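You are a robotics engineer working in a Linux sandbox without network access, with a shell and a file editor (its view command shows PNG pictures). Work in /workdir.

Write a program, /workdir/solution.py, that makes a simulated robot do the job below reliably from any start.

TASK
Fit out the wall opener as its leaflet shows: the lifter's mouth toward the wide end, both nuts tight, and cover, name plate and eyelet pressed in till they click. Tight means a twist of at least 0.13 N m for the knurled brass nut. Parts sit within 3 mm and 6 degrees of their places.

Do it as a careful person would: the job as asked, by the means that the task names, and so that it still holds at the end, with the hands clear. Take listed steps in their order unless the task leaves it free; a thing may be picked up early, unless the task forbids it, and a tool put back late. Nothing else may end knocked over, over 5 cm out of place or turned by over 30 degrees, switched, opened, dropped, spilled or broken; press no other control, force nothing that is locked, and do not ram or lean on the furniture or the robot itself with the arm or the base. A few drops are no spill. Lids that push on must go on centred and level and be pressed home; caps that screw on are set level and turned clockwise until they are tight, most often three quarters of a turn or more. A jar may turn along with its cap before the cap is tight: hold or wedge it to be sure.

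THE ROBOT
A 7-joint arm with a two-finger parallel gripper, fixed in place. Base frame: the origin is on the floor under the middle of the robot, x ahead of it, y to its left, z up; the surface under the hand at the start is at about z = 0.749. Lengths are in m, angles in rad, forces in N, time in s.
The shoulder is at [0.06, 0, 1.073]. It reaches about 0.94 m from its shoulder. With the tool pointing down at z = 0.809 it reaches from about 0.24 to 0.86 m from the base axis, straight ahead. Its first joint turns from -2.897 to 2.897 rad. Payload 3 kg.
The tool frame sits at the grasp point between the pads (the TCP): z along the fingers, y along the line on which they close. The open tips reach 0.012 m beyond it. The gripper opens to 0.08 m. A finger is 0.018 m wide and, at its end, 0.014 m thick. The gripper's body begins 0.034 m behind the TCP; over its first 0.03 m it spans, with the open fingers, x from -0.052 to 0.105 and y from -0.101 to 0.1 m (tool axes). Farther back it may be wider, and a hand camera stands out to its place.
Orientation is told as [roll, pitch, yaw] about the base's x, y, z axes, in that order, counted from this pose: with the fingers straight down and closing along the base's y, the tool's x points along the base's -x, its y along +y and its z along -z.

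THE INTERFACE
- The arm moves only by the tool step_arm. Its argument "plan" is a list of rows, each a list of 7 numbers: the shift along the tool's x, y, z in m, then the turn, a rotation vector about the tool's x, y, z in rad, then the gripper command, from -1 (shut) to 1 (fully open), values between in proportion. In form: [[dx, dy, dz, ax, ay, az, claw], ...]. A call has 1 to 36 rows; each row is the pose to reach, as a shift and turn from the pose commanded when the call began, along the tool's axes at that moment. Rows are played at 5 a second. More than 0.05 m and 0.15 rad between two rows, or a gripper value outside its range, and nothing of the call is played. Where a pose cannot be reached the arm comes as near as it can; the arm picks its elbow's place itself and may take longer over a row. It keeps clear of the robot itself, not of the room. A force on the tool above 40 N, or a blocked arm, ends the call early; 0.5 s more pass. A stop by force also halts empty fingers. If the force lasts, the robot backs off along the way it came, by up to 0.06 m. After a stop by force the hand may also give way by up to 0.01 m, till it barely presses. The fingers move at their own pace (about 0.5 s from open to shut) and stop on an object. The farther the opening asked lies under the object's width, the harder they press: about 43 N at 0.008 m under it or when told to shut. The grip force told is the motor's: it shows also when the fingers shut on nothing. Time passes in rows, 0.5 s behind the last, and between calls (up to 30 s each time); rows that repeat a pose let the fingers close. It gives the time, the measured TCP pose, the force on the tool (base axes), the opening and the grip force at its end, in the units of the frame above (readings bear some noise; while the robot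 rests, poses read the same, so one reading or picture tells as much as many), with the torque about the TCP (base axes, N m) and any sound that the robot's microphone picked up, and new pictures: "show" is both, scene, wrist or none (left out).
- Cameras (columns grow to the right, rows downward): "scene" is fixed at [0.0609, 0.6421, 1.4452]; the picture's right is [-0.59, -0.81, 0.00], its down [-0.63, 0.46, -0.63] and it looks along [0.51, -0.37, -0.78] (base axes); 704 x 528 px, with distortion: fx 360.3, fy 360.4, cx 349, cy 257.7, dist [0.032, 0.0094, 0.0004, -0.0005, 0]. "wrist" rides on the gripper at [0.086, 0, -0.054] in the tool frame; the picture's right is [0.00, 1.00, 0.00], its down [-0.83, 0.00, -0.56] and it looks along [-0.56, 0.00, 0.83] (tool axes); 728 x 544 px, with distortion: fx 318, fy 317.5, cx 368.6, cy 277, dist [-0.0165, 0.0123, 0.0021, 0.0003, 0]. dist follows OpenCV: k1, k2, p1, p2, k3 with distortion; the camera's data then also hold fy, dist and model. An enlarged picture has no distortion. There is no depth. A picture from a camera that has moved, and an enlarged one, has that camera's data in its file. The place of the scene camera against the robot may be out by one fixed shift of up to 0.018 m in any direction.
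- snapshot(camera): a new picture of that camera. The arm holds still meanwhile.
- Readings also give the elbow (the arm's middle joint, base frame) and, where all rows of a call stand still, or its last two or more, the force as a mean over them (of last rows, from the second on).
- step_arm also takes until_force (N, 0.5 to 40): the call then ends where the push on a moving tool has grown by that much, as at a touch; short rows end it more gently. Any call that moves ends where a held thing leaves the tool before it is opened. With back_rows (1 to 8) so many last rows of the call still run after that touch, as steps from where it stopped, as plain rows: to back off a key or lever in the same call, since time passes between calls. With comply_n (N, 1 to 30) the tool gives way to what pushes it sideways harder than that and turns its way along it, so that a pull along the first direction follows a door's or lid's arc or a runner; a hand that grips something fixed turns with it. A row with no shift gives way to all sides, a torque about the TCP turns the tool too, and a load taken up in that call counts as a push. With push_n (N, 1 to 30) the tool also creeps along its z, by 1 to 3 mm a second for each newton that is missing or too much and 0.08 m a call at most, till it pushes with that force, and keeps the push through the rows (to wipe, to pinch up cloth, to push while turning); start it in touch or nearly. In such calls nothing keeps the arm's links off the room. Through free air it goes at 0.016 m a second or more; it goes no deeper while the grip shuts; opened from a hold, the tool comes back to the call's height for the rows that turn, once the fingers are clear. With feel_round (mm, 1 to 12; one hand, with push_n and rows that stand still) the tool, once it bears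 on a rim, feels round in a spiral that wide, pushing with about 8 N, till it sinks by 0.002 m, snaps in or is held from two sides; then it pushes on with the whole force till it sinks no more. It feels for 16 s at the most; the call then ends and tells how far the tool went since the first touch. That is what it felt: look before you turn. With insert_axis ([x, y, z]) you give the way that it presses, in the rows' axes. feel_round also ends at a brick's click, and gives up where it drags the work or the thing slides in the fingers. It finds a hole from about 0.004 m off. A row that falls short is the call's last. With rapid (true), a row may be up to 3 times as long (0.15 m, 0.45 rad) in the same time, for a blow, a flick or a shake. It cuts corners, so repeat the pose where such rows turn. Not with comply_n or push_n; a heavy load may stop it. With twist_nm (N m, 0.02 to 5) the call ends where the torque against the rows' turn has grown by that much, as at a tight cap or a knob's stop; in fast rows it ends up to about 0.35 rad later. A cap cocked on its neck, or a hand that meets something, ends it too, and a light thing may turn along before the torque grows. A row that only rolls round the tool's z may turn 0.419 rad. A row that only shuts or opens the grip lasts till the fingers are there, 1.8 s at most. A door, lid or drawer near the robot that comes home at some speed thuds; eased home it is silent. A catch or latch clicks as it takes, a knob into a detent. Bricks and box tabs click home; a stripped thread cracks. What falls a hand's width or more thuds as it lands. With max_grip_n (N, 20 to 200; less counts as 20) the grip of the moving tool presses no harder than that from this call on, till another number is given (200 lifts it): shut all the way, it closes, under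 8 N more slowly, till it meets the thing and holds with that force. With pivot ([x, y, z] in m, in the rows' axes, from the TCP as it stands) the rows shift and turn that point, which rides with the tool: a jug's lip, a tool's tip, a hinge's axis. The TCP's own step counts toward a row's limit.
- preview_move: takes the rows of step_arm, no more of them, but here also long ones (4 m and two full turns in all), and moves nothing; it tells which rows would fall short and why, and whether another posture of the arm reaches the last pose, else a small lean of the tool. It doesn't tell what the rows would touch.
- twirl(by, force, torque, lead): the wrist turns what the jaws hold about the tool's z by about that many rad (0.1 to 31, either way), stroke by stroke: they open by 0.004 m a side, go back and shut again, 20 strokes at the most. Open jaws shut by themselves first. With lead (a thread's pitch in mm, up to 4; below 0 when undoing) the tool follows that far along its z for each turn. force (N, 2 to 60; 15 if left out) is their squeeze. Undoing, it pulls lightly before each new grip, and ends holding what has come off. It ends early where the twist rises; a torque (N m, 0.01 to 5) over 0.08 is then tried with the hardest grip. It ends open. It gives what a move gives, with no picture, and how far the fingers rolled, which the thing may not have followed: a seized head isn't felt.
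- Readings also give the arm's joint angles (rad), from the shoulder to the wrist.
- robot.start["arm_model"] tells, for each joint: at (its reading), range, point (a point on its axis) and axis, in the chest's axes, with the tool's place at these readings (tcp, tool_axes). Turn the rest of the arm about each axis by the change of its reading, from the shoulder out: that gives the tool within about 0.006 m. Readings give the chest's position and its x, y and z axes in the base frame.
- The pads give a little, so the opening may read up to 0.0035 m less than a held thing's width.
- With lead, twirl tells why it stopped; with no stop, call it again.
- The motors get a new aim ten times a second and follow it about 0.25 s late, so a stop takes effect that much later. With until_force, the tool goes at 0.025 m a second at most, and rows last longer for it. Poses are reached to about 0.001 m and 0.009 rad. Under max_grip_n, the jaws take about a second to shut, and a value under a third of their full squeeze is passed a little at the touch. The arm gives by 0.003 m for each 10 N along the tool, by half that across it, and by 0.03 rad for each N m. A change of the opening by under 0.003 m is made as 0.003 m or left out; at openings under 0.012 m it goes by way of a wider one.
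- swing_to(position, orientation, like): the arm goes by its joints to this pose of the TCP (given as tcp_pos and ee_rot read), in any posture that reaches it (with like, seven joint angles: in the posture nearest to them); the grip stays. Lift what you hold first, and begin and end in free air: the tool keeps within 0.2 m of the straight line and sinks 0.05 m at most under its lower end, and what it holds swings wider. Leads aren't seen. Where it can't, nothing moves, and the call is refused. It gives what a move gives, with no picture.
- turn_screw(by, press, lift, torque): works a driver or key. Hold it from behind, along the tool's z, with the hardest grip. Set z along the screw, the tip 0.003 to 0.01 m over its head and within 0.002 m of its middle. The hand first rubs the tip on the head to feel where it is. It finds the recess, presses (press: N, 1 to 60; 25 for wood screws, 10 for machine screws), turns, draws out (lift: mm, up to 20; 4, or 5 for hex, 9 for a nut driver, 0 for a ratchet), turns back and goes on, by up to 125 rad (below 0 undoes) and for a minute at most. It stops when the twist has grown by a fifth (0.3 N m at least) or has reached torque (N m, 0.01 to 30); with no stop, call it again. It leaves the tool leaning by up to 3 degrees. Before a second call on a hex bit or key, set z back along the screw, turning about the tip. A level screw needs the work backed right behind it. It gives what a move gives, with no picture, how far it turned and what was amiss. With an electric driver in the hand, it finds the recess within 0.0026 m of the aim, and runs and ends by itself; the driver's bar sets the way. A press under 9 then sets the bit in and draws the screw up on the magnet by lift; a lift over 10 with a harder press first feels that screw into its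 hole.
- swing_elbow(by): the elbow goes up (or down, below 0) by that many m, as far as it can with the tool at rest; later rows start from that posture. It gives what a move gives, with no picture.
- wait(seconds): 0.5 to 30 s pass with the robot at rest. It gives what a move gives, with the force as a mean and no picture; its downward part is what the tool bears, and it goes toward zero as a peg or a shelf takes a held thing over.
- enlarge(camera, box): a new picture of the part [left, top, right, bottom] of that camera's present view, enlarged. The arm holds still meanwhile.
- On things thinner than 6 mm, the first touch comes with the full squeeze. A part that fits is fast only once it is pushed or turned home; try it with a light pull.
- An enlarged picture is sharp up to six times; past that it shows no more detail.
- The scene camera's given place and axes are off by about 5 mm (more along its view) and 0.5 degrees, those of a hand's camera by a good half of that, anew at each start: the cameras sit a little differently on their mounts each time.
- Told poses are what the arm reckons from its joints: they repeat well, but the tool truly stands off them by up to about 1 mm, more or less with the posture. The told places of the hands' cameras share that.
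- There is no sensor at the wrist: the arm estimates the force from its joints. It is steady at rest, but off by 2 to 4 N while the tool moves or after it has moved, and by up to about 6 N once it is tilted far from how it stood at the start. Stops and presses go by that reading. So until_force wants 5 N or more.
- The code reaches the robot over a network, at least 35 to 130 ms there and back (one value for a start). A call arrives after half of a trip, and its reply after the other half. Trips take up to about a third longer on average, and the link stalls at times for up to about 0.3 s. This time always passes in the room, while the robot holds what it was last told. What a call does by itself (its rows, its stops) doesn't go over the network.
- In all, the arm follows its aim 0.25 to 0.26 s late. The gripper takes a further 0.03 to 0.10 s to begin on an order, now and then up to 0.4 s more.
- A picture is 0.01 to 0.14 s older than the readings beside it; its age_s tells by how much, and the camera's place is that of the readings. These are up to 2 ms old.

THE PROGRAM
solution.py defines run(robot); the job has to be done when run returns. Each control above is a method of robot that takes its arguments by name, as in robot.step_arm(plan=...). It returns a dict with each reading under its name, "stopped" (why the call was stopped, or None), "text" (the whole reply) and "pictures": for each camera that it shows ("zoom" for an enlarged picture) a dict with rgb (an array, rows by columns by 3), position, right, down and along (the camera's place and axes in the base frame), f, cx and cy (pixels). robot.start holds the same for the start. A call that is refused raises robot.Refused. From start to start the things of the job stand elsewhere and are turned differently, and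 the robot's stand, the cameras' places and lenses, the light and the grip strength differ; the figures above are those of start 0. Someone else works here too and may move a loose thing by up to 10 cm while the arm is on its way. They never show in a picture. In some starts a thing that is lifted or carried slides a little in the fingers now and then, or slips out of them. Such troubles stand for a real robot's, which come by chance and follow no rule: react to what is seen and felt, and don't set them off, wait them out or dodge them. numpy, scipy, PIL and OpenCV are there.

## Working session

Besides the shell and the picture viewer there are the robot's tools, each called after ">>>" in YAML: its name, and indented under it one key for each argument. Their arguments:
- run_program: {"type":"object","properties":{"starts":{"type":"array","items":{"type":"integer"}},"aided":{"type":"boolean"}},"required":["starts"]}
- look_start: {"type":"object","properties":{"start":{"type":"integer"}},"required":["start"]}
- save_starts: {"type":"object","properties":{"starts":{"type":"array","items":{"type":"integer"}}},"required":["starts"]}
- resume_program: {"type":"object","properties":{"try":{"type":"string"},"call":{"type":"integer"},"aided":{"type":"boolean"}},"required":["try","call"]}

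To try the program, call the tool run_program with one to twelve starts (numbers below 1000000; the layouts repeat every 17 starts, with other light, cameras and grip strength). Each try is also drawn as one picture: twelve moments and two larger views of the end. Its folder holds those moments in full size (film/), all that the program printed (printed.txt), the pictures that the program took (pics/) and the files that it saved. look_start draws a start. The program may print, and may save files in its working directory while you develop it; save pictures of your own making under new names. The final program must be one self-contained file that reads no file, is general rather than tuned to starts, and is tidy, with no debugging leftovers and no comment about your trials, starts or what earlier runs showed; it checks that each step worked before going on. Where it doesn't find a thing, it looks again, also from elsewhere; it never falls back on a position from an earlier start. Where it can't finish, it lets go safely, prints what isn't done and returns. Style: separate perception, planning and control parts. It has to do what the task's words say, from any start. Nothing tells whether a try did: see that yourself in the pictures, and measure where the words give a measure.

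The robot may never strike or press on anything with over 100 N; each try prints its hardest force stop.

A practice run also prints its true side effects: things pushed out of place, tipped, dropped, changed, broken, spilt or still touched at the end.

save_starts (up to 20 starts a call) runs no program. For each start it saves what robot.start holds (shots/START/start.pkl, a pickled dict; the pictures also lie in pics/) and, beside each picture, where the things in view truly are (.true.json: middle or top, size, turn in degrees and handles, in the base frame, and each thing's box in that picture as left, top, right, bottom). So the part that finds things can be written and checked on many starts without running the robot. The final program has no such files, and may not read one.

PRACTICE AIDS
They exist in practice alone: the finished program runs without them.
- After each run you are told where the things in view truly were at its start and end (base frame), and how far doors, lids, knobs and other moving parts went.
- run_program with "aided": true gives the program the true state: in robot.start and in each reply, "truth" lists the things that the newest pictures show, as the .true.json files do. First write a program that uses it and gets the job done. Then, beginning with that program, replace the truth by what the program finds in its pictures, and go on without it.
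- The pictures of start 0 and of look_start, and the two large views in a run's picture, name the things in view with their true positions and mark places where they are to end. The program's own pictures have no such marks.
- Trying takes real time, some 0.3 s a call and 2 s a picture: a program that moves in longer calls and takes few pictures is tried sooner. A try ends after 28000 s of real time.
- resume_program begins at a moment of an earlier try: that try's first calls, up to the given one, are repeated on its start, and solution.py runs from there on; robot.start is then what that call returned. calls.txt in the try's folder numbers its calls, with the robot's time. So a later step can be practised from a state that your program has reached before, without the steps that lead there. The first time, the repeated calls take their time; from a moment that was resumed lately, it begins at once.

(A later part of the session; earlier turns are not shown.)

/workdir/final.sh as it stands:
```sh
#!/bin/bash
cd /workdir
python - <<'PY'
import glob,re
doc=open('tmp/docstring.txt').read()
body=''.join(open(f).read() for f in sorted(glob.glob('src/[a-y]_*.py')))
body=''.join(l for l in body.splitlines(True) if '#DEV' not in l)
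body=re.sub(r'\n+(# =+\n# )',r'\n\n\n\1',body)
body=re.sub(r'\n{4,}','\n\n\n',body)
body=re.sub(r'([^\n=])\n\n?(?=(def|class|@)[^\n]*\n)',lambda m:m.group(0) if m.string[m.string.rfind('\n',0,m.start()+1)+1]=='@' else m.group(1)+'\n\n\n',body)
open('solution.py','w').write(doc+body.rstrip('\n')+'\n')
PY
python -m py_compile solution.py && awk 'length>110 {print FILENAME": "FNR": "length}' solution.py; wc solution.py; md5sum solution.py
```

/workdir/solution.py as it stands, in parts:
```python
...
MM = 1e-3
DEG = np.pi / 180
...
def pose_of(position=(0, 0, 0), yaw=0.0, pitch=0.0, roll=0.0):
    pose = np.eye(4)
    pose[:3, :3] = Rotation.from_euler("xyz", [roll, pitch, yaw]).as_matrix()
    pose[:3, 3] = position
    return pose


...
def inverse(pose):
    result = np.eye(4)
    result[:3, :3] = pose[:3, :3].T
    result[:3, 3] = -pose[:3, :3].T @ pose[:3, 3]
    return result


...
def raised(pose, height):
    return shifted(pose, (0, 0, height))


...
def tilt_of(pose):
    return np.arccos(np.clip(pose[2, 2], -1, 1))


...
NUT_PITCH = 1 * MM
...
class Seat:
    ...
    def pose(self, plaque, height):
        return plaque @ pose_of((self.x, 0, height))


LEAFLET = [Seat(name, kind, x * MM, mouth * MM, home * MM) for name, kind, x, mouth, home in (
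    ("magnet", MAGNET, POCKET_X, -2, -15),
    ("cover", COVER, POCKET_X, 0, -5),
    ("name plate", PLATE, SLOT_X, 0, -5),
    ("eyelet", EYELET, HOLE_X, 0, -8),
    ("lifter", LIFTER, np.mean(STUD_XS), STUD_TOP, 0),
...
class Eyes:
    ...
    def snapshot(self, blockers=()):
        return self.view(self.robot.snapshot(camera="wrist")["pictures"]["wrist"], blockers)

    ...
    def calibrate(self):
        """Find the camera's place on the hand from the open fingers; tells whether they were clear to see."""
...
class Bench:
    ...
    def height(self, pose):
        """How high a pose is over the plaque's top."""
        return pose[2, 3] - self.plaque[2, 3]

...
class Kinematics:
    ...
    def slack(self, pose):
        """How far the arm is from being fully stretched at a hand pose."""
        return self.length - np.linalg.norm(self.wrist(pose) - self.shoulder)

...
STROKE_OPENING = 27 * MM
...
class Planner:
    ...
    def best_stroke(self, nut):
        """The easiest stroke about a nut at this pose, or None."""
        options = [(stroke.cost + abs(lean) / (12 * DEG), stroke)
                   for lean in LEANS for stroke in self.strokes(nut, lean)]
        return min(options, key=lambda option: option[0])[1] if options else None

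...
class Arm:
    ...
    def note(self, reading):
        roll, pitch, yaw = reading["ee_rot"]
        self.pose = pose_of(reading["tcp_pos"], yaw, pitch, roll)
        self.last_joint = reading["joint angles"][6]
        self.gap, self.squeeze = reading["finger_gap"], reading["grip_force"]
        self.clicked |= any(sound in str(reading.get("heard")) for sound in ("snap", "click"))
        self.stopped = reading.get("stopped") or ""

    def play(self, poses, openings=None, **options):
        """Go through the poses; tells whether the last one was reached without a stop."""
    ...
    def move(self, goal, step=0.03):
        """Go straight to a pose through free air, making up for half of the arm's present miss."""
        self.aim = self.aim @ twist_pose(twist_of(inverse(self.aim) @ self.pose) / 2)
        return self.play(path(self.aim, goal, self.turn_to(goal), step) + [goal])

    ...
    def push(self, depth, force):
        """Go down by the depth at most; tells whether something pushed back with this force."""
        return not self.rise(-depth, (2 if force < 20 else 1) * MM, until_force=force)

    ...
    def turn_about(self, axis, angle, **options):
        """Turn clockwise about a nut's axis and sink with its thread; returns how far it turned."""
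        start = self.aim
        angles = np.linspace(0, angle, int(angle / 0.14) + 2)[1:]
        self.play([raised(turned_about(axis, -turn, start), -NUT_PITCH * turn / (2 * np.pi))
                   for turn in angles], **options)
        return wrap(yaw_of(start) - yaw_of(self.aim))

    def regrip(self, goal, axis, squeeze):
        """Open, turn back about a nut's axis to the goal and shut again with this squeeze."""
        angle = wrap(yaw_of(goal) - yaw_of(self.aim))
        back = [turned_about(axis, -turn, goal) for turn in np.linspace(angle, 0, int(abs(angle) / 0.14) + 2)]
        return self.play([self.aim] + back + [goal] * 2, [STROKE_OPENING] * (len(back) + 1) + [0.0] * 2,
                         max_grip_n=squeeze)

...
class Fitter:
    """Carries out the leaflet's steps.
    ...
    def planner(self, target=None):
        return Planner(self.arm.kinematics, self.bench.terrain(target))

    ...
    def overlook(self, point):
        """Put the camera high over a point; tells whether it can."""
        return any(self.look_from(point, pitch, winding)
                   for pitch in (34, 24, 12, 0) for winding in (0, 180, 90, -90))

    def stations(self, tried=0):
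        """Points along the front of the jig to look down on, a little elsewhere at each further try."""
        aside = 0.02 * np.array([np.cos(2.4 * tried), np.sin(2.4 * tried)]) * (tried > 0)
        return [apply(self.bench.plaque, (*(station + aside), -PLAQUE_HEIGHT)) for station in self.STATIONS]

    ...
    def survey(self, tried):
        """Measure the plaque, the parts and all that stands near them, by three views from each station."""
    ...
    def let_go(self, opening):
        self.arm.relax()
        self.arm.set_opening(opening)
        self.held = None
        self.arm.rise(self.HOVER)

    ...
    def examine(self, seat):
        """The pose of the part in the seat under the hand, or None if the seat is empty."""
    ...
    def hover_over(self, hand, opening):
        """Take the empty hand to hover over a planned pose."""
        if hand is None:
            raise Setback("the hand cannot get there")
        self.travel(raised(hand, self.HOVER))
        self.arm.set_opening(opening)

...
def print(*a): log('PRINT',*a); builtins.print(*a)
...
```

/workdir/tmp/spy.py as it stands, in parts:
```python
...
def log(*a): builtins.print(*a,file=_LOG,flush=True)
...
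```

```bash
cd /workdir && grep -v step_arm runs/042_start127/calls.txt | sed -n '60,130p' | tr '\n' ';'; echo; for f in runs/0{27,28,29,30,38}_*/log.txt; do echo -n "$f "; grep -h '^test\|^PLAN.*nut' $f | awk '{if($1=="test")printf $2; else printf " |"}'; echo; done
```

```text
115 211.1 s swing_to;118 213.9 s enlarge;123 224.0 s enlarge;130 241.2 s enlarge;132 245.5 s swing_to;134 247.0 s snapshot;135 248.1 s enlarge;136 256.3 s swing_to;139 259.2 s enlarge;144 270.0 s enlarge;150 279.3 s enlarge;152 284.7 s swing_to;154 285.9 s snapshot;155 286.2 s enlarge;156 291.3 s swing_to;159 294.2 s enlarge;164 304.8 s enlarge;171 324.5 s enlarge;173 329.0 s swing_to;176 331.4 s enlarge;305 683.0 s enlarge;307 689.0 s swing_to;309 690.4 s snapshot;310 690.7 s enlarge;311 696.0 s swing_to;314 698.9 s enlarge;319 709.1 s enlarge;326 721.7 s enlarge;328 727.3 s swing_to;331 729.7 s enlarge;461 1117.7 s swing_to;464 1120.5 s enlarge;466 1125.4 s swing_to;469 1128.2 s enlarge;528 1299.6 s swing_to;530 1301.0 s snapshot;532 1302.3 s snapshot;534 1303.6 s snapshot;535 1308.5 s swing_to;536 1308.6 s snapshot;538 1309.9 s snapshot;540 1311.2 s snapshot;541 1313.4 s swing_to;542 1313.5 s snapshot;544 1314.8 s snapshot;546 1316.2 s snapshot;547 1328.6 s swing_to;550 1331.0 s enlarge;552 1335.6 s swing_to;555 1338.5 s enlarge;607 1485.9 s swing_to;610 1488.9 s enlarge;612 1493.4 s swing_to;615 1496.5 s enlarge;667 1648.5 s swing_to;670 1651.3 s enlarge;672 1655.9 s swing_to;675 1658.9 s enlarge;728 1804.3 s swing_to;730 1806.0 s snapshot;732 1807.3 s snapshot;734 1808.6 s snapshot;735 1813.5 s swing_to;736 1813.6 s snapshot;738 1814.9 s snapshot;740 1816.1 s snapshot;741 1818.3 s swing_to;742 1818.4 s snapshot;744 1819.7 s snapshot;746 1821.0 s snapshot;747 1831.7 s swing_to;
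runs/027_start54/log.txt  |111 |111
runs/027_start57/log.txt  |111 |111
runs/027_start64/log.txt  |110111 |111
runs/027_start66/log.txt  |111 |111
runs/027_start72/log.txt  |111 |110111
runs/027_start80/log.txt  |00111 |1101011
runs/027_start83/log.txt  |111 |111
runs/027_start84/log.txt  | |111 |111
runs/028_start12/log.txt 
runs/028_start26/log.txt 
runs/028_start27/log.txt 
runs/028_start29/log.txt 
runs/028_start30/log.txt 
runs/028_start35/log.txt 
runs/029_start12/log.txt 
runs/029_start20/log.txt 
runs/029_start21/log.txt 
runs/029_start22/log.txt 
runs/029_start30/log.txt 
runs/029_start35/log.txt 
runs/030_start12/log.txt  | | | | |111 | | | | |111
runs/030_start25/log.txt 
runs/030_start38/log.txt 
runs/030_start42/log.txt  | | |111 | | |0111
runs/030_start7/log.txt 
runs/030_start8/log.txt  | | | |111 | | | | | | |0000010111
runs/038_start25/log.txt 
runs/038_start42/log.txt 
runs/038_start59/log.txt 
runs/038_start76/log.txt 
runs/038_start8/log.txt 
runs/038_start93/log.txt 
```

```bash
cd /workdir && cat > tmp/gauge2.py <<'E'

def run(robot):
    robot.start['pictures']=robot.snapshot(camera='wrist')['pictures']
    f=Fitter(robot); arm,b=f.arm,f.bench
    T=robot.snapshot(camera='wrist')['truth']
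    p=[t for t in T if t['name']=='opener plaque'][0]
    b.plaque=pose_of((*p['centre'][:2],0.7688),p['yaw']*DEG); b.seated=list(LEAFLET)
    f.overlook(f.stations()[1]); f.eyes.calibrate(); f.survey(0)
    last={}; note=arm.note
    def spy(r): last.update(r); note(r)
    arm.note=spy
    for seat in (LEAFLET[6],LEAFLET[5]):
        planned=seat.pose(b.plaque,seat.home); stroke=f.planner().best_stroke(planned)
        f.hover_over(stroke.start,STROKE_OPENING); nut=f.examine(seat)
        axis=seat.pose(b.plaque,seat.home); start=axis@inverse(planned)@stroke.start
        left = np.clip(b.height(nut) - seat.home, 0, 7 * MM)
        arm.move(raised(start,left+16*MM),0.01); arm.push(16*MM,9)
        print(seat.name,'stroke',round(stroke.angle/DEG),'lean',round(tilt_of(start)/DEG),'slack',round(arm.kinematics.slack(start),3),last['joint angles'],'left',round(left*1e3,1))
        def stepped(level,shut,n=8):
            s=raised(start,max(level,0))
            arm.regrip(s,axis,35)
            if not shut: arm.play([arm.aim]*2,[STROKE_OPENING]*2)
            tz,lag=[],[]
            for k in range(n):
                arm.turn_about(axis,stroke.angle/n); tz.append(last['ft_torque'][2])
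                lag.append(Rotation.from_matrix(arm.pose[:3,:3]@arm.aim[:3,:3].T).as_rotvec()[2]*1e3)
            print(' ','shut' if shut else 'open',round(level*1e3,1),np.round(tz,2).tolist(),round(np.mean(tz),3),np.round(lag).astype(int).tolist(),round(np.mean(lag),1))
        for i,level in enumerate(np.arange(left,-2.5*NUT_PITCH,-NUT_PITCH*stroke.angle/(2*np.pi))):
            if i%8==0: stepped(level,False)
            if i%4==0 or level<0.6*MM: stepped(level,True)
            else:
                arm.regrip(raised(start,max(level,0)),axis,35); arm.turn_about(axis,stroke.angle)
        f.let_go(STROKE_OPENING)
E
./final.sh >/dev/null; cp solution.py tmp/cur.py; cat tmp/cur.py tmp/gauge2.py > solution.py
```

```text
(no output)
```

>>> resume_program:
  try: "042_start127"
  call: 326
  aided: true

```text
start 127: the program ran to its end; ended at 1616 s after 668 calls; force stops 1, the hardest at 40 N; side effects: none; picture: runs/044_start127/film.png
truly, at the start (base frame, m): pot magnet middle [0.459, 0.448, 0.745], turned -115.0 degrees; hooded iron lifter middle [0.465, 0.545, 0.752], turned -92.0 degrees; walnut magnet cover middle [0.408, 0.389, 0.748], turned -162.0 degrees; green name plate middle [0.496, 0.381, 0.747], turned -145.0 degrees; brass hanging eyelet middle [0.433, 0.681, 0.748], turned 23.0 degrees; knurled brass nut middle [0.478, 0.725, 0.748], turned -24.0 degrees; knurled brass nut middle [0.387, 0.462, 0.748], turned 47.0 degrees; caddy end panel middle [0.485, 0.305, 0.808], turned 0.0 degrees; caddy cross divider middle [0.463, 0.26, 0.779], turned 0.0 degrees; pine slat middle [0.55, 0.216, 0.758], turned -90.0 degrees; pine slat middle [0.55, 0.178, 0.758], turned -90.0 degrees; caddy end panel middle [0.643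, 0.26, 0.808], turned 0.0 degrees; pine slat middle [0.55, 0.141, 0.758], turned -90.0 degrees; caddy cross divider middle [0.665, 0.305, 0.779], turned 0.0 degrees; walnut slat middle [0.55, 0.103, 0.758], turned -90.0 degrees; walnut slat middle [0.55, 0.066, 0.758], turned -90.0 degrees
truly, at the end (base frame, m): hooded iron lifter middle [0.631, 0.597, 0.781], turned -90.0 degrees; walnut magnet cover middle [0.631, 0.508, 0.772], turned -168.0 degrees; green name plate middle [0.631, 0.452, 0.771], turned -90.0 degrees; brass hanging eyelet middle [0.63, 0.677, 0.769], turned 70.0 degrees; knurled brass nut middle [0.63, 0.632, 0.783], turned -37.0 degrees; knurled brass nut middle [0.63, 0.56, 0.783], turned 15.0 degrees; opener plaque middle [0.63, 0.56, 0.766], turned -90.0 degrees; leaflet middle [0.881, 0.562, 0.873], turned -92.0 degrees; caddy cross divider middle [0.665, 0.305, 0.779], turned 0.0 degrees; caddy end panel middle [0.485, 0.305, 0.808], turned 0.0 degrees; caddy end panel middle [0.643, 0.26, 0.808], turned 0.0 degrees; caddy cross divider middle [0.463, 0.26, 0.779], turned 0.0 degrees; pine slat middle [0.55, 0.216, 0.758], turned -90.0 degrees; cherry pocket opener middle [0.535, 0.925, 0.749], turned -87.0 degrees; shipping label middle [0.655, 0.94, 0.815], turned -90.0 degrees; blue fixings pack middle [0.435, 0.88, 0.755], turned -95.0 degrees
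 -2, 11, 8, 2, 3, 2] 3.6
  shut 0.4 [0.08, 0.05, 0.09, 0.12, 0.18, 0.02, 0.01, -0.06] 0.061 [5, 2, 0, 7, 4, 4, 2, -1] 2.9
  shut 0.2 [0.18, -0.05, 0.07, 0.32, 0.22, 0.21, 0.11, 0.04] 0.138 [1, 0, -6, 9, 5, -1, 1, -3] 0.8
  shut 0.1 [0.05, 0.04, -0.03, 0.19, 0.25, 0.13, 0.12, 0.04] 0.099 [0, -3, -2, 9, 7, -2, 1, -1] 1.2
  shut -0.0 [0.18, 0.11, -0.09, 0.31, 0.15, 0.17, -0.02, 0.01] 0.103 [4, 2, -7, 7, 6, 2, -1, -3] 1.2
  open -0.2 [0.0, 0.06, 0.04, -0.05, 0.1, 0.01, 0.09, -0.04] 0.026 [-3, -2, 2, -2, -6, -2, -1, -2] -2.0
  shut -0.2 [0.26, 0.07, -0.01, 0.31, 0.28, 0.2, 0.09, 0.05] 0.156 [2, -2, -8, 8, 6, -2, -3, -4] -0.4
  shut -0.3 [0.18, -0.03, 0.03, 0.07, 0.2, 0.09, 0.1, 0.08] 0.09 [0, -1, -1, 4, 4, 2, 3, 0] 1.2
  shut -0.5 [0.15, 0.05, -0.02, 0.14, 0.3, 0.18, 0.08, 0.13] 0.126 [0, -2, -8, 3, 2, -1, -5, -4] -1.8
  shut -0.6 [0.26, 0.06, 0.04, 0.15, 0.14, 0.21, 0.23, 0.05] 0.143 [2, -2, -3, 2, 1, -2, 2, -4] -0.5
  shut -0.8 [0.21, 0.16, 0.05, 0.12, 0.28, 0.17, -0.04, 0.08] 0.129 [-3, -3, -6, 3, 2, -3, -3, -8] -2.7
  shut -0.9 [0.06, 0.09, 0.06, 0.1, 0.19, 0.19, 0.03, -0.18] 0.068 [-5, -2, -8, 3, 2, -2, -1, -5] -2.3
  shut -1.1 [0.16, 0.02, -0.05, 0.24, 0.11, 0.13, 0.24, -0.01] 0.105 [0, -5, -7, -4, 1, -2, -3, -5] -3.2
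  shut -1.2 [-0.01, 0.13, 0.04, 0.23, 0.21, 0.18, 0.15, 0.03] 0.12 [-2, -2, -7, -2, 2, 0, -4, -6] -2.7
  open -1.3 [0.06, -0.05, 0.07, 0.11, -0.02, -0.03, 0.08, 0.02] 0.03 [-2, -9, -2, -2, -5, -5, -10, -9] -5.6
  shut -1.3 [0.19, 0.09, 0.04, -0.03, 0.09, 0.18, 0.14, 0.13] 0.104 [-6, -6, -5, -6, -1, 3, -5, -3] -3.4
  shut -1.5 [0.16, 0.17, -0.02, 0.02, 0.19, 0.04, 0.1, 0.04] 0.088 [-4, -3, -10, -2, -2, -3, -4, -4] -4.0
  shut -1.6 [0.12, 0.16, 0.0, 0.15, 0.2, 0.14, 0.21, 0.02] 0.125 [0, -9, -7, -6, 2, -2, -7, -7] -4.6
  shut -1.8 [0.08, 0.12, 0.0, 0.01, 0.22, 0.21, 0.24, -0.02] 0.108 [-5, -6, -10, -2, -4, -3, -2, -6] -4.8
  shut -1.9 [0.19, 0.08, -0.08, 0.14, 0.1, 0.18, 0.13, 0.15] 0.111 [-9, -6, -6, -7, -2, -5, -9, -8] -6.5
  shut -2.1 [0.13, 0.15, -0.08, 0.03, 0.3, 0.27, 0.03, -0.07] 0.095 [-2, -4, -9, -4, 3, 0, -7, -8] -3.9
  shut -2.2 [0.26, 0.1, 0.01, 0.2, 0.23, 0.15, 0.13, 0.02] 0.138 [-6, -7, -9, -7, -4, -7, -6, -8] -6.9
  shut -2.4 [0.16, 0.17, 0.05, -0.02, 0.3, 0.22, 0.16, 0.05] 0.136 [-5, -9, -13, -6, 0, -5, -4, -8] -6.3
  open -2.5 [0.09, 0.01, 0.07, 0.1, 0.09, 0.02, -0.05, 0.08] 0.051 [-6, -12, -8, -7, -11, -9, -11, -15] -10.2
  shut -2.5 [0.03, 0.1, 0.12, 0.04, 0.15, 0.19, 0.23, 0.19] 0.131 [-3, -6, -12, -7, -2, -8, -6, -8] -6.7
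```

```bash
cd /workdir && cat runs/044_start127/printed.txt; grep -n -i 'force\|stop' runs/044_start127/calls.txt | head
```

```text
second nut stroke 60 lean 29 slack 0.01 [0.766, 1.283, 0.04, 0.801, 0.496, 0.78, -1.168] left 6.4
  open 6.4 [0.24, 0.22, 0.14, 0.04, 0.12, 0.21, -0.02, -0.03] 0.115 [1, 1, 2, 5, 0, -2, 1, 0] 0.9
  shut 6.4 [-0.01, 0.08, 0.08, 0.03, 0.15, -0.13, -0.01, -0.08] 0.014 [6, 3, 3, 2, 3, 4, 4, 3] 3.4
  shut 5.7 [0.1, 0.24, 0.03, 0.1, 0.02, 0.07, -0.06, 0.02] 0.065 [6, 2, 0, 0, 0, -2, 3, 1] 1.2
  open 5.1 [0.12, 0.21, 0.18, 0.02, -0.02, 0.15, 0.18, 0.07] 0.114 [0, 0, 2, 2, 2, 2, 4, 0] 1.6
  shut 5.1 [0.11, 0.04, 0.13, 0.01, 0.14, 0.11, 0.01, 0.04] 0.074 [1, 3, -2, 4, 2, 0, 7, 3] 2.2
  shut 4.4 [0.12, -0.02, 0.03, 0.05, 0.1, 0.03, 0.06, 0.01] 0.048 [-4, 1, -2, -1, -4, 0, 3, 0] -0.9
  open 3.7 [0.2, 0.04, 0.08, 0.01, 0.05, -0.02, 0.02, 0.04] 0.053 [2, 1, -3, -2, -1, 3, -3, 0] -0.5
  shut 3.7 [0.11, 0.11, 0.09, 0.07, 0.07, -0.08, 0.1, -0.04] 0.054 [-1, 2, 3, -3, 1, 3, 6, 3] 1.7
  shut 3.1 [0.09, 0.08, 0.22, 0.22, 0.12, 0.02, 0.02, 0.0] 0.096 [0, 4, 3, 4, 1, -2, 1, -1] 1.2
  open 2.4 [0.27, 0.13, 0.2, 0.15, 0.13, 0.02, -0.11, 0.08] 0.109 [-2, -4, -3, -1, 0, -1, 3, 0] -1.0
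  shut 2.4 [0.04, 0.06, 0.04, 0.15, 0.08, -0.03, -0.06, -0.04] 0.03 [2, 3, 3, -1, 0, 1, 5, 3] 1.9
  shut 1.7 [0.09, 0.09, 0.18, 0.08, 0.01, 0.06, -0.02, -0.02] 0.059 [3, 3, 3, 0, -1, -1, -1, 1] 0.7
  open 1.1 [0.09, 0.16, 0.17, 0.04, 0.18, -0.02, 0.04, 0.11] 0.096 [-5, -1, -2, -2, -5, -4, -2, 1] -2.5
  shut 1.1 [0.1, 0.13, 0.1, -0.05, 0.04, 0.02, 0.17, 0.07] 0.073 [-3, 0, -5, 0, -1, 0, -1, -4] -1.8
  shut 0.6 [0.21, 0.24, 0.21, 0.06, 0.08, 0.26, 0.22, -0.03] 0.156 [1, 5, 3, 0, 0, -1, 5, 3] 2.0
  shut 0.4 [0.04, 0.18, 0.12, 0.14, 0.22, 0.11, 0.13, 0.07] 0.126 [-4, 2, 7, -1, -2, -8, -5, -2] -1.4
  shut 0.2 [0.18, 0.07, 0.4, 0.17, 0.25, -0.04, 0.16, 0.03] 0.153 [-3, 0, 1, 2, -1, -7, -5, 1] -1.4
  shut 0.1 [0.03, 0.02, 0.24, 0.02, 0.09, -0.05, 0.04, 0.08] 0.059 [-5, -2, -1, -2, -5, -9, -4, -4] -3.8
  shut -0.1 [-0.06, 0.22, 0.3, 0.26, 0.14, -0.07, 0.12, 0.37] 0.16 [-5, -3, 6, 0, -1, -6, -3, -1] -1.6
  open -0.3 [0.18, 0.12, 0.09, 0.08, 0.13, 0.08, 0.13, 0.04] 0.106 [-4, -3, -4, -6, -2, -6, -4, -5] -4.3
  shut -0.3 [0.04, 0.05, 0.22, 0.23, 0.07, 0.06, 0.01, 0.15] 0.104 [-3, 2, 4, 1, -6, -6, -4, 0] -1.5
  shut -0.4 [0.27, -0.01, 0.17, 0.2, 0.18, 0.11, 0.14, 0.29] 0.169 [-3, -3, 3, -2, -2, -8, -3, 0] -2.2
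  shut -0.6 [0.06, 0.08, 0.12, 0.19, 0.14, 0.1, -0.02, 0.29] 0.12 [-3, -4, -1, -2, 0, -12, -9, 0] -4.0
  shut -0.8 [0.07, 0.18, 0.41, 0.16, 0.16, 0.18, 0.05, 0.19] 0.175 [4, -2, 3, -4, -4, -8, -4, -1] -1.9
  shut -0.9 [0.07, 0.06, 0.27, 0.2, 0.19, 0.02, 0.08, 0.24] 0.141 [-9, -3, 3, -4, -3, -6, -5, 0] -3.3
  shut -1.1 [0.17, 0.19, 0.08, 0.11, 0.13, 0.07, -0.03, 0.05] 0.096 [-5, -3, -5, -7, -7, -8, -7, -4] -5.8
  shut -1.3 [0.1, 0.16, 0.23, 0.11, 0.28, 0.02, -0.11, 0.2] 0.124 [-3, -7, -3, -4, -2, -3, -6, -3] -3.7
  shut -1.4 [0.17, 0.11, 0.06, 0.1, 0.12, 0.07, 0.05, 0.06] 0.092 [-3, -2, 3, 1, 6, 4, 4, -1] 1.4
  open -1.6 [0.14, 0.22, 0.03, 0.1, 0.09, 0.02, 0.05, -0.01] 0.08 [-2, -4, -1, -2, -3, 1, 1, -1] -1.4
  shut -1.6 [0.12, 0.21, 0.25, 0.14, 0.13, 0.03, 0.1, 0.0] 0.122 [0, 2, -2, 6, -1, 1, 7, 7] 2.4
  shut -1.8 [-0.02, 0.17, 0.4, 0.21, 0.0, 0.2, 0.07, 0.07] 0.138 [4, -3, 6, 2, 2, 5, -2, 3] 2.0
  shut -1.9 [0.13, 0.25, 0.22, 0.2, 0.08, 0.11, 0.1, 0.24] 0.166 [0, -3, 2, 8, -2, 1, 2, 3] 1.3
  shut -2.1 [0.19, 0.13, 0.34, 0.21, 0.14, 0.15, 0.11, 0.17] 0.18 [0, -1, 5, 4, -2, 6, 2, 7] 2.5
  shut -2.3 [0.12, 0.12, 0.19, 0.11, 0.28, 0.12, 0.09, 0.17] 0.15 [3, 1, 5, 3, 2, 6, 1, 0] 2.7
  shut -2.4 [0.13, 0.14, 0.25, 0.21, 0.11, 0.22, 0.0, 0.08] 0.143 [-1, 0, 4, 4, -1, 2, 2, -2] 0.9
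first nut stroke 52 lean 8 slack 0.014 [0.723, 1.215, 0.052, 0.846, 0.098, 1.045, -1.33] left 1.0
  open 1.0 [0.13, 0.06, -0.01, 0.01, 0.21, 0.13, 0.18, -0.04] 0.084 [2, 3, 4, -2, 2, 0, -2, 2] 1.0
  shut 1.0 [-0.04, 0.16, 0.06, 0.23, 0.14, 0.05, 0.09, 0.09] 0.098 [5, 3, -2, 12, 8, 2, 3, 0] 4.0
  shut 0.5 [0.2, 0.13, 0.12, 0.17, 0.17, 0.02, 0.11, -0.01] 0.114 [4, 1, -2, 11, 8, 2, 3, 2] 3.6
  shut 0.4 [0.08, 0.05, 0.09, 0.12, 0.18, 0.02, 0.01, -0.06] 0.061 [5, 2, 0, 7, 4, 4, 2, -1] 2.9
  shut 0.2 [0.18, -0.05, 0.07, 0.32, 0.22, 0.21, 0.11, 0.04] 0.138 [1, 0, -6, 9, 5, -1, 1, -3] 0.8
  shut 0.1 [0.05, 0.04, -0.03, 0.19, 0.25, 0.13, 0.12, 0.04] 0.099 [0, -3, -2, 9, 7, -2, 1, -1] 1.2
  shut -0.0 [0.18, 0.11, -0.09, 0.31, 0.15, 0.17, -0.02, 0.01] 0.103 [4, 2, -7, 7, 6, 2, -1, -3] 1.2
  open -0.2 [0.0, 0.06, 0.04, -0.05, 0.1, 0.01, 0.09, -0.04] 0.026 [-3, -2, 2, -2, -6, -2, -1, -2] -2.0
  shut -0.2 [0.26, 0.07, -0.01, 0.31, 0.28, 0.2, 0.09, 0.05] 0.156 [2, -2, -8, 8, 6, -2, -3, -4] -0.4
  shut -0.3 [0.18, -0.03, 0.03, 0.07, 0.2, 0.09, 0.1, 0.08] 0.09 [0, -1, -1, 4, 4, 2, 3, 0] 1.2
  shut -0.5 [0.15, 0.05, -0.02, 0.14, 0.3, 0.18, 0.08, 0.13] 0.126 [0, -2, -8, 3, 2, -1, -5, -4] -1.8
  shut -0.6 [0.26, 0.06, 0.04, 0.15, 0.14, 0.21, 0.23, 0.05] 0.143 [2, -2, -3, 2, 1, -2, 2, -4] -0.5
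  shut -0.8 [0.21, 0.16, 0.05, 0.12, 0.28, 0.17, -0.04, 0.08] 0.129 [-3, -3, -6, 3, 2, -3, -3, -8] -2.7
  shut -0.9 [0.06, 0.09, 0.06, 0.1, 0.19, 0.19, 0.03, -0.18] 0.068 [-5, -2, -8, 3, 2, -2, -1, -5] -2.3
  shut -1.1 [0.16, 0.02, -0.05, 0.24, 0.11, 0.13, 0.24, -0.01] 0.105 [0, -5, -7, -4, 1, -2, -3, -5] -3.2
  shut -1.2 [-0.01, 0.13, 0.04, 0.23, 0.21, 0.18, 0.15, 0.03] 0.12 [-2, -2, -7, -2, 2, 0, -4, -6] -2.7
  open -1.3 [0.06, -0.05, 0.07, 0.11, -0.02, -0.03, 0.08, 0.02] 0.03 [-2, -9, -2, -2, -5, -5, -10, -9] -5.6
  shut -1.3 [0.19, 0.09, 0.04, -0.03, 0.09, 0.18, 0.14, 0.13] 0.104 [-6, -6, -5, -6, -1, 3, -5, -3] -3.4
  shut -1.5 [0.16, 0.17, -0.02, 0.02, 0.19, 0.04, 0.1, 0.04] 0.088 [-4, -3, -10, -2, -2, -3, -4, -4] -4.0
  shut -1.6 [0.12, 0.16, 0.0, 0.15, 0.2, 0.14, 0.21, 0.02] 0.125 [0, -9, -7, -6, 2, -2, -7, -7] -4.6
  shut -1.8 [0.08, 0.12, 0.0, 0.01, 0.22, 0.21, 0.24, -0.02] 0.108 [-5, -6, -10, -2, -4, -3, -2, -6] -4.8
  shut -1.9 [0.19, 0.08, -0.08, 0.14, 0.1, 0.18, 0.13, 0.15] 0.111 [-9, -6, -6, -7, -2, -5, -9, -8] -6.5
  shut -2.1 [0.13, 0.15, -0.08, 0.03, 0.3, 0.27, 0.03, -0.07] 0.095 [-2, -4, -9, -4, 3, 0, -7, -8] -3.9
  shut -2.2 [0.26, 0.1, 0.01, 0.2, 0.23, 0.15, 0.13, 0.02] 0.138 [-6, -7, -9, -7, -4, -7, -6, -8] -6.9
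  shut -2.4 [0.16, 0.17, 0.05, -0.02, 0.3, 0.22, 0.16, 0.05] 0.136 [-5, -9, -13, -6, 0, -5, -4, -8] -6.3
  open -2.5 [0.09, 0.01, 0.07, 0.1, 0.09, 0.02, -0.05, 0.08] 0.051 [-6, -12, -8, -7, -11, -9, -11, -15] -10.2
  shut -2.5 [0.03, 0.1, 0.12, 0.04, 0.15, 0.19, 0.23, 0.19] 0.131 [-3, -6, -12, -7, -2, -8, -6, -8] -6.7
```

```bash
cd /workdir && python - <<'E'
import glob,re,numpy as np
for f in sorted(glob.glob('runs/0[2-4]*/log.txt')):
    a,b=[],[]
    for l in open(f):
        m=re.search(r"Tz \S+ (\S+) (\S+)",l)
        if not m or float(m[2])<10: continue
        if "'max_grip_n': 35" in l: a.append(float(m[2]))
        if "'max_grip_n': 200" in l: b.append(float(m[2]))
    if a or '043' in f: print(f[5:-8],len(a),np.round(np.median(a),1) if a else '', np.round(b,0)[:8])
E
grep -n "max_grip_n': 35" runs/027_start80/log.txt | awk 'NR%6==1' | cut -c1-200
```

```text
022_start12 53 26.0 [26. 26. 26. 26. 26. 20. 26. 26.]
022_start3 96 36.0 [36. 36. 36. 36. 37. 36. 36.]
022_start42 110 32.7 [42. 42. 42. 42. 41. 42. 42.]
022_start45 93 38.1 [38. 38. 38. 38. 38. 38. 38.]
022_start49 103 32.3 [42. 42. 42. 42. 42. 42. 42.]
022_start50 95 32.0 [32. 32. 32. 32. 32. 32. 32. 32.]
023_start12 99 26.0 [26. 20. 26. 26. 18. 26. 19. 26.]
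024_start21 53 31.9 [32. 25. 32. 32. 23. 32. 32. 32.]
024_start26 96 32.0 [32. 24. 32. 32. 25. 32. 32. 25.]
024_start27 115 34.0 [34. 34. 26. 34. 34. 24. 34. 27.]
024_start30 50 32.9 [44. 34. 44. 44. 44. 34. 44. 44.]
025_start13 91 32.1 [44. 43. 43. 44. 43. 42. 43. 43.]
025_start22 89 36.0 [36. 36. 36. 36. 36. 36. 36.]
025_start43 90 28.0 [28. 28. 28. 28. 28. 28. 28. 27.]
025_start44 93 31.2 [40. 40. 39. 39. 40. 40. 40.]
025_start48 95 33.0 [33. 33. 33. 33. 32. 33. 33.]
025_start52 93 32.1 [32. 23. 33. 32. 32. 32. 32. 32.]
025_start59 111 30.1 [29. 30. 30. 30. 30. 23. 30. 30.]
025_start62 91 32.0 [41. 42. 41. 41. 41. 41. 41.]
025_start66 100 32.3 [43. 34. 43. 43. 43. 42. 43. 43.]
025_start67 126 30.0 [29. 21. 30. 30. 30. 30. 30. 30.]
026_start51 84 32.1 [41. 40. 40. 41. 41. 41. 41.]
026_start53 91 32.0 [41. 41. 41. 30. 41. 41. 41. 41.]
026_start54 55 28.0 [28. 28. 28. 28. 28. 28. 28. 22.]
026_start55 102 28.0 [28. 28. 28. 28. 28. 28. 21. 28.]
026_start57 94 24.1 [19. 24. 18. 24. 19. 24. 24. 24.]
026_start58 99 32.0 [32. 32. 32. 33. 32. 32. 32.]
026_start63 96 25.0 [25. 25. 25. 25. 25. 24. 26.]
026_start64 96 28.0 [28. 28. 28. 28. 28. 28. 28. 28.]
027_start54 89 28.0 [28. 28. 28. 28. 28. 28. 28.]
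027_start57 92 23.9 [24. 24. 19. 24. 24. 24. 24. 24.]
027_start64 87 28.0 [28. 28. 28. 28. 28. 28. 28. 28.]
027_start66 97 32.3 [43. 43. 43. 43. 43. 43. 43.]
027_start72 96 32.9 [33. 33. 33. 33. 33. 33. 32.]
027_start80 102 32.6 [44. 44. 44. 44. 44. 44. 44.]
027_start83 98 28.0 [28. 28. 28. 28. 28. 28. 28.]
027_start84 91 30.4 [45. 44. 45. 45. 45. 45. 46. 45.]
030_start12 96 26.0 [26. 20. 26. 18. 19. 18. 18. 26.]
030_start42 111 32.5 [42. 31. 30. 42. 42. 33. 32. 42.]
030_start8 118 37.0 [37. 28. 28. 37. 37. 28. 28. 36.]
043_start122 0  []
043_start126 0  [37.]
233:   #156 step_ 5 {'max_grip_n': 35} 300.3 [0.4404, 0.6314, 0.802] [ 1.000e-01  0.000e+00 -1.495e+02] F [0.9 1.  0.1] Tz 0.17 0.0198 31.5   
245:   #168 step_ 12 {'max_grip_n': 35} 338.8 [0.4407, 0.631, 0.8006] [-1.000e-01  0.000e+00 -1.492e+02] F [ 1.2  1.9 -0.8] Tz 0.08 0.0194 32.3 [ 1.   0.9  0.   1.3 -0.   0.9 -2.6]  
257:   #180 step_ 12 {'max_grip_n': 35} 375.6 [0.4404, 0.6312, 0.7995] [   0.     0.  -149.2] F [ 0.5  2.4 -1.7] Tz 0.0 0.0201 32.6 [ 1.   0.9  0.1  1.3 -0.1  0.9 -2.6]  
269:   #192 step_ 12 {'max_grip_n': 35} 411.4 [0.4409, 0.6311, 0.7983] [-2.000e-01  1.000e-01 -1.492e+02] F [ 1.3  0.9 -0.7] Tz 0.1 0.0198 31.3 [ 1.   0.9  0.1  1.3 -0.1  0.9 -2.6]  
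281:   #204 step_ 12 {'max_grip_n': 35} 447.9 [0.4404, 0.6314, 0.7968] [  -0.2    0.  -149.5] F [ 0.6  1.6 -0.8] Tz 0.09 0.0198 32.1 [ 1.   0.9  0.1  1.3 -0.1  0.9 -2.6]  
293:   #216 step_ 12 {'max_grip_n': 35} 485.6 [0.4408, 0.6313, 0.7958] [   0.     0.2 -149.2] F [ 0.7  0.6 -2.2] Tz 0.19 0.0201 34.2 [ 0.9  0.9  0.1  1.3 -0.1  0.9 -2.6]  
305:   #228 step_ 12 {'max_grip_n': 35} 524.4 [0.4409, 0.6315, 0.7946] [ 1.000e-01  1.000e-01 -1.493e+02] F [-0.   0.5 -0.6] Tz 0.07 0.0198 31.9 [ 0.9  1.   0.2  1.3 -0.2  0.9 -2.6]  
317:   #240 step_ 12 {'max_grip_n': 35} 562.5 [0.4406, 0.6312, 0.7941] [   0.     0.2 -149.4] F [ 0.2  1.4 -1.8] Tz 0.17 0.0198 33.0 [ 0.9  1.   0.2  1.3 -0.3  0.9 -2.5]  
331:   #252 step_ 12 {'max_grip_n': 35} 600.9 [0.4406, 0.6315, 0.794] [ 0.000e+00  1.000e-01 -1.494e+02] F [-1.2  0.5 -0.7] Tz 0.12 0.0194 32.6 [ 0.8  1.   0.3  1.3 -0.3  0.9 -2.5]  
392:   #295 step_ 13 {'max_grip_n': 35} 686.8 [0.3688, 0.63, 0.8013] [ 1.000e-01  1.000e-01 -1.423e+02] F [ 0.3  2.2 -0.8] Tz 0.18 0.0194 31.1 [ 1.1  0.8 -0.   1.6  0.   0.8 -2.7]  
404:   #307 step_ 13 {'max_grip_n': 35} 725.1 [0.3685, 0.6295, 0.7996] [-2.000e-01  1.000e-01 -1.424e+02] F [ 0.2  0.4 -0.2] Tz 0.27 0.0194 32.7 [ 1.1  0.8 -0.   1.6  0.   0.8 -2.7]  
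416:   #319 step_ 13 {'max_grip_n': 35} 763.0 [0.368, 0.6292, 0.7988] [ 2.000e-01 -1.000e-01 -1.427e+02] F [ 0.9  0.8 -0.9] Tz -0.01 0.0194 32.8 [ 1.1  0.8 -0.   1.6  0.   0.8 -2.7]  
428:   #331 step_ 13 {'max_grip_n': 35} 801.1 [0.3689, 0.6297, 0.7981] [ 1.000e-01  1.000e-01 -1.425e+02] F [ 1.2  2.1 -1.9] Tz -0.01 0.0198 32.6 [ 1.1  0.8 -0.   1.6  0.   0.8 -2.7]  
440:   #343 step_ 13 {'max_grip_n': 35} 838.8 [0.3689, 0.6294, 0.797] [ 1.000e-01  2.000e-01 -1.425e+02] F [ 0.4  1.3 -0. ] Tz 0.04 0.0201 32.2 [ 1.1  0.8 -0.   1.6  0.   0.8 -2.7]  
452:   #355 step_ 13 {'max_grip_n': 35} 876.7 [0.3685, 0.63, 0.7952] [ 1.000e-01  3.000e-01 -1.422e+02] F [ 0.2  2.3 -0.6] Tz 0.15 0.0198 32.8 [ 1.2  0.8 -0.   1.6  0.   0.8 -2.7]  
464:   #367 step_ 13 {'max_grip_n': 35} 914.5 [0.3681, 0.6293, 0.7949] [ 0.000e+00  1.000e-01 -1.425e+02] F [ 0.3  0.7 -2. ] Tz 0.06 0.0198 32.0 [ 1.1  0.8 -0.   1.6  0.   0.8 -2.7]  
479:   #379 step_ 13 {'max_grip_n': 35} 949.4 [0.3679, 0.6294, 0.7951] [-2.000e-01  1.000e-01 -1.422e+02] F [ 0.6  1.7 -1.4] Tz 0.16 0.0194 34.3 [ 1.1  0.8 -0.   1.6  0.   0.8 -2.7]  
```

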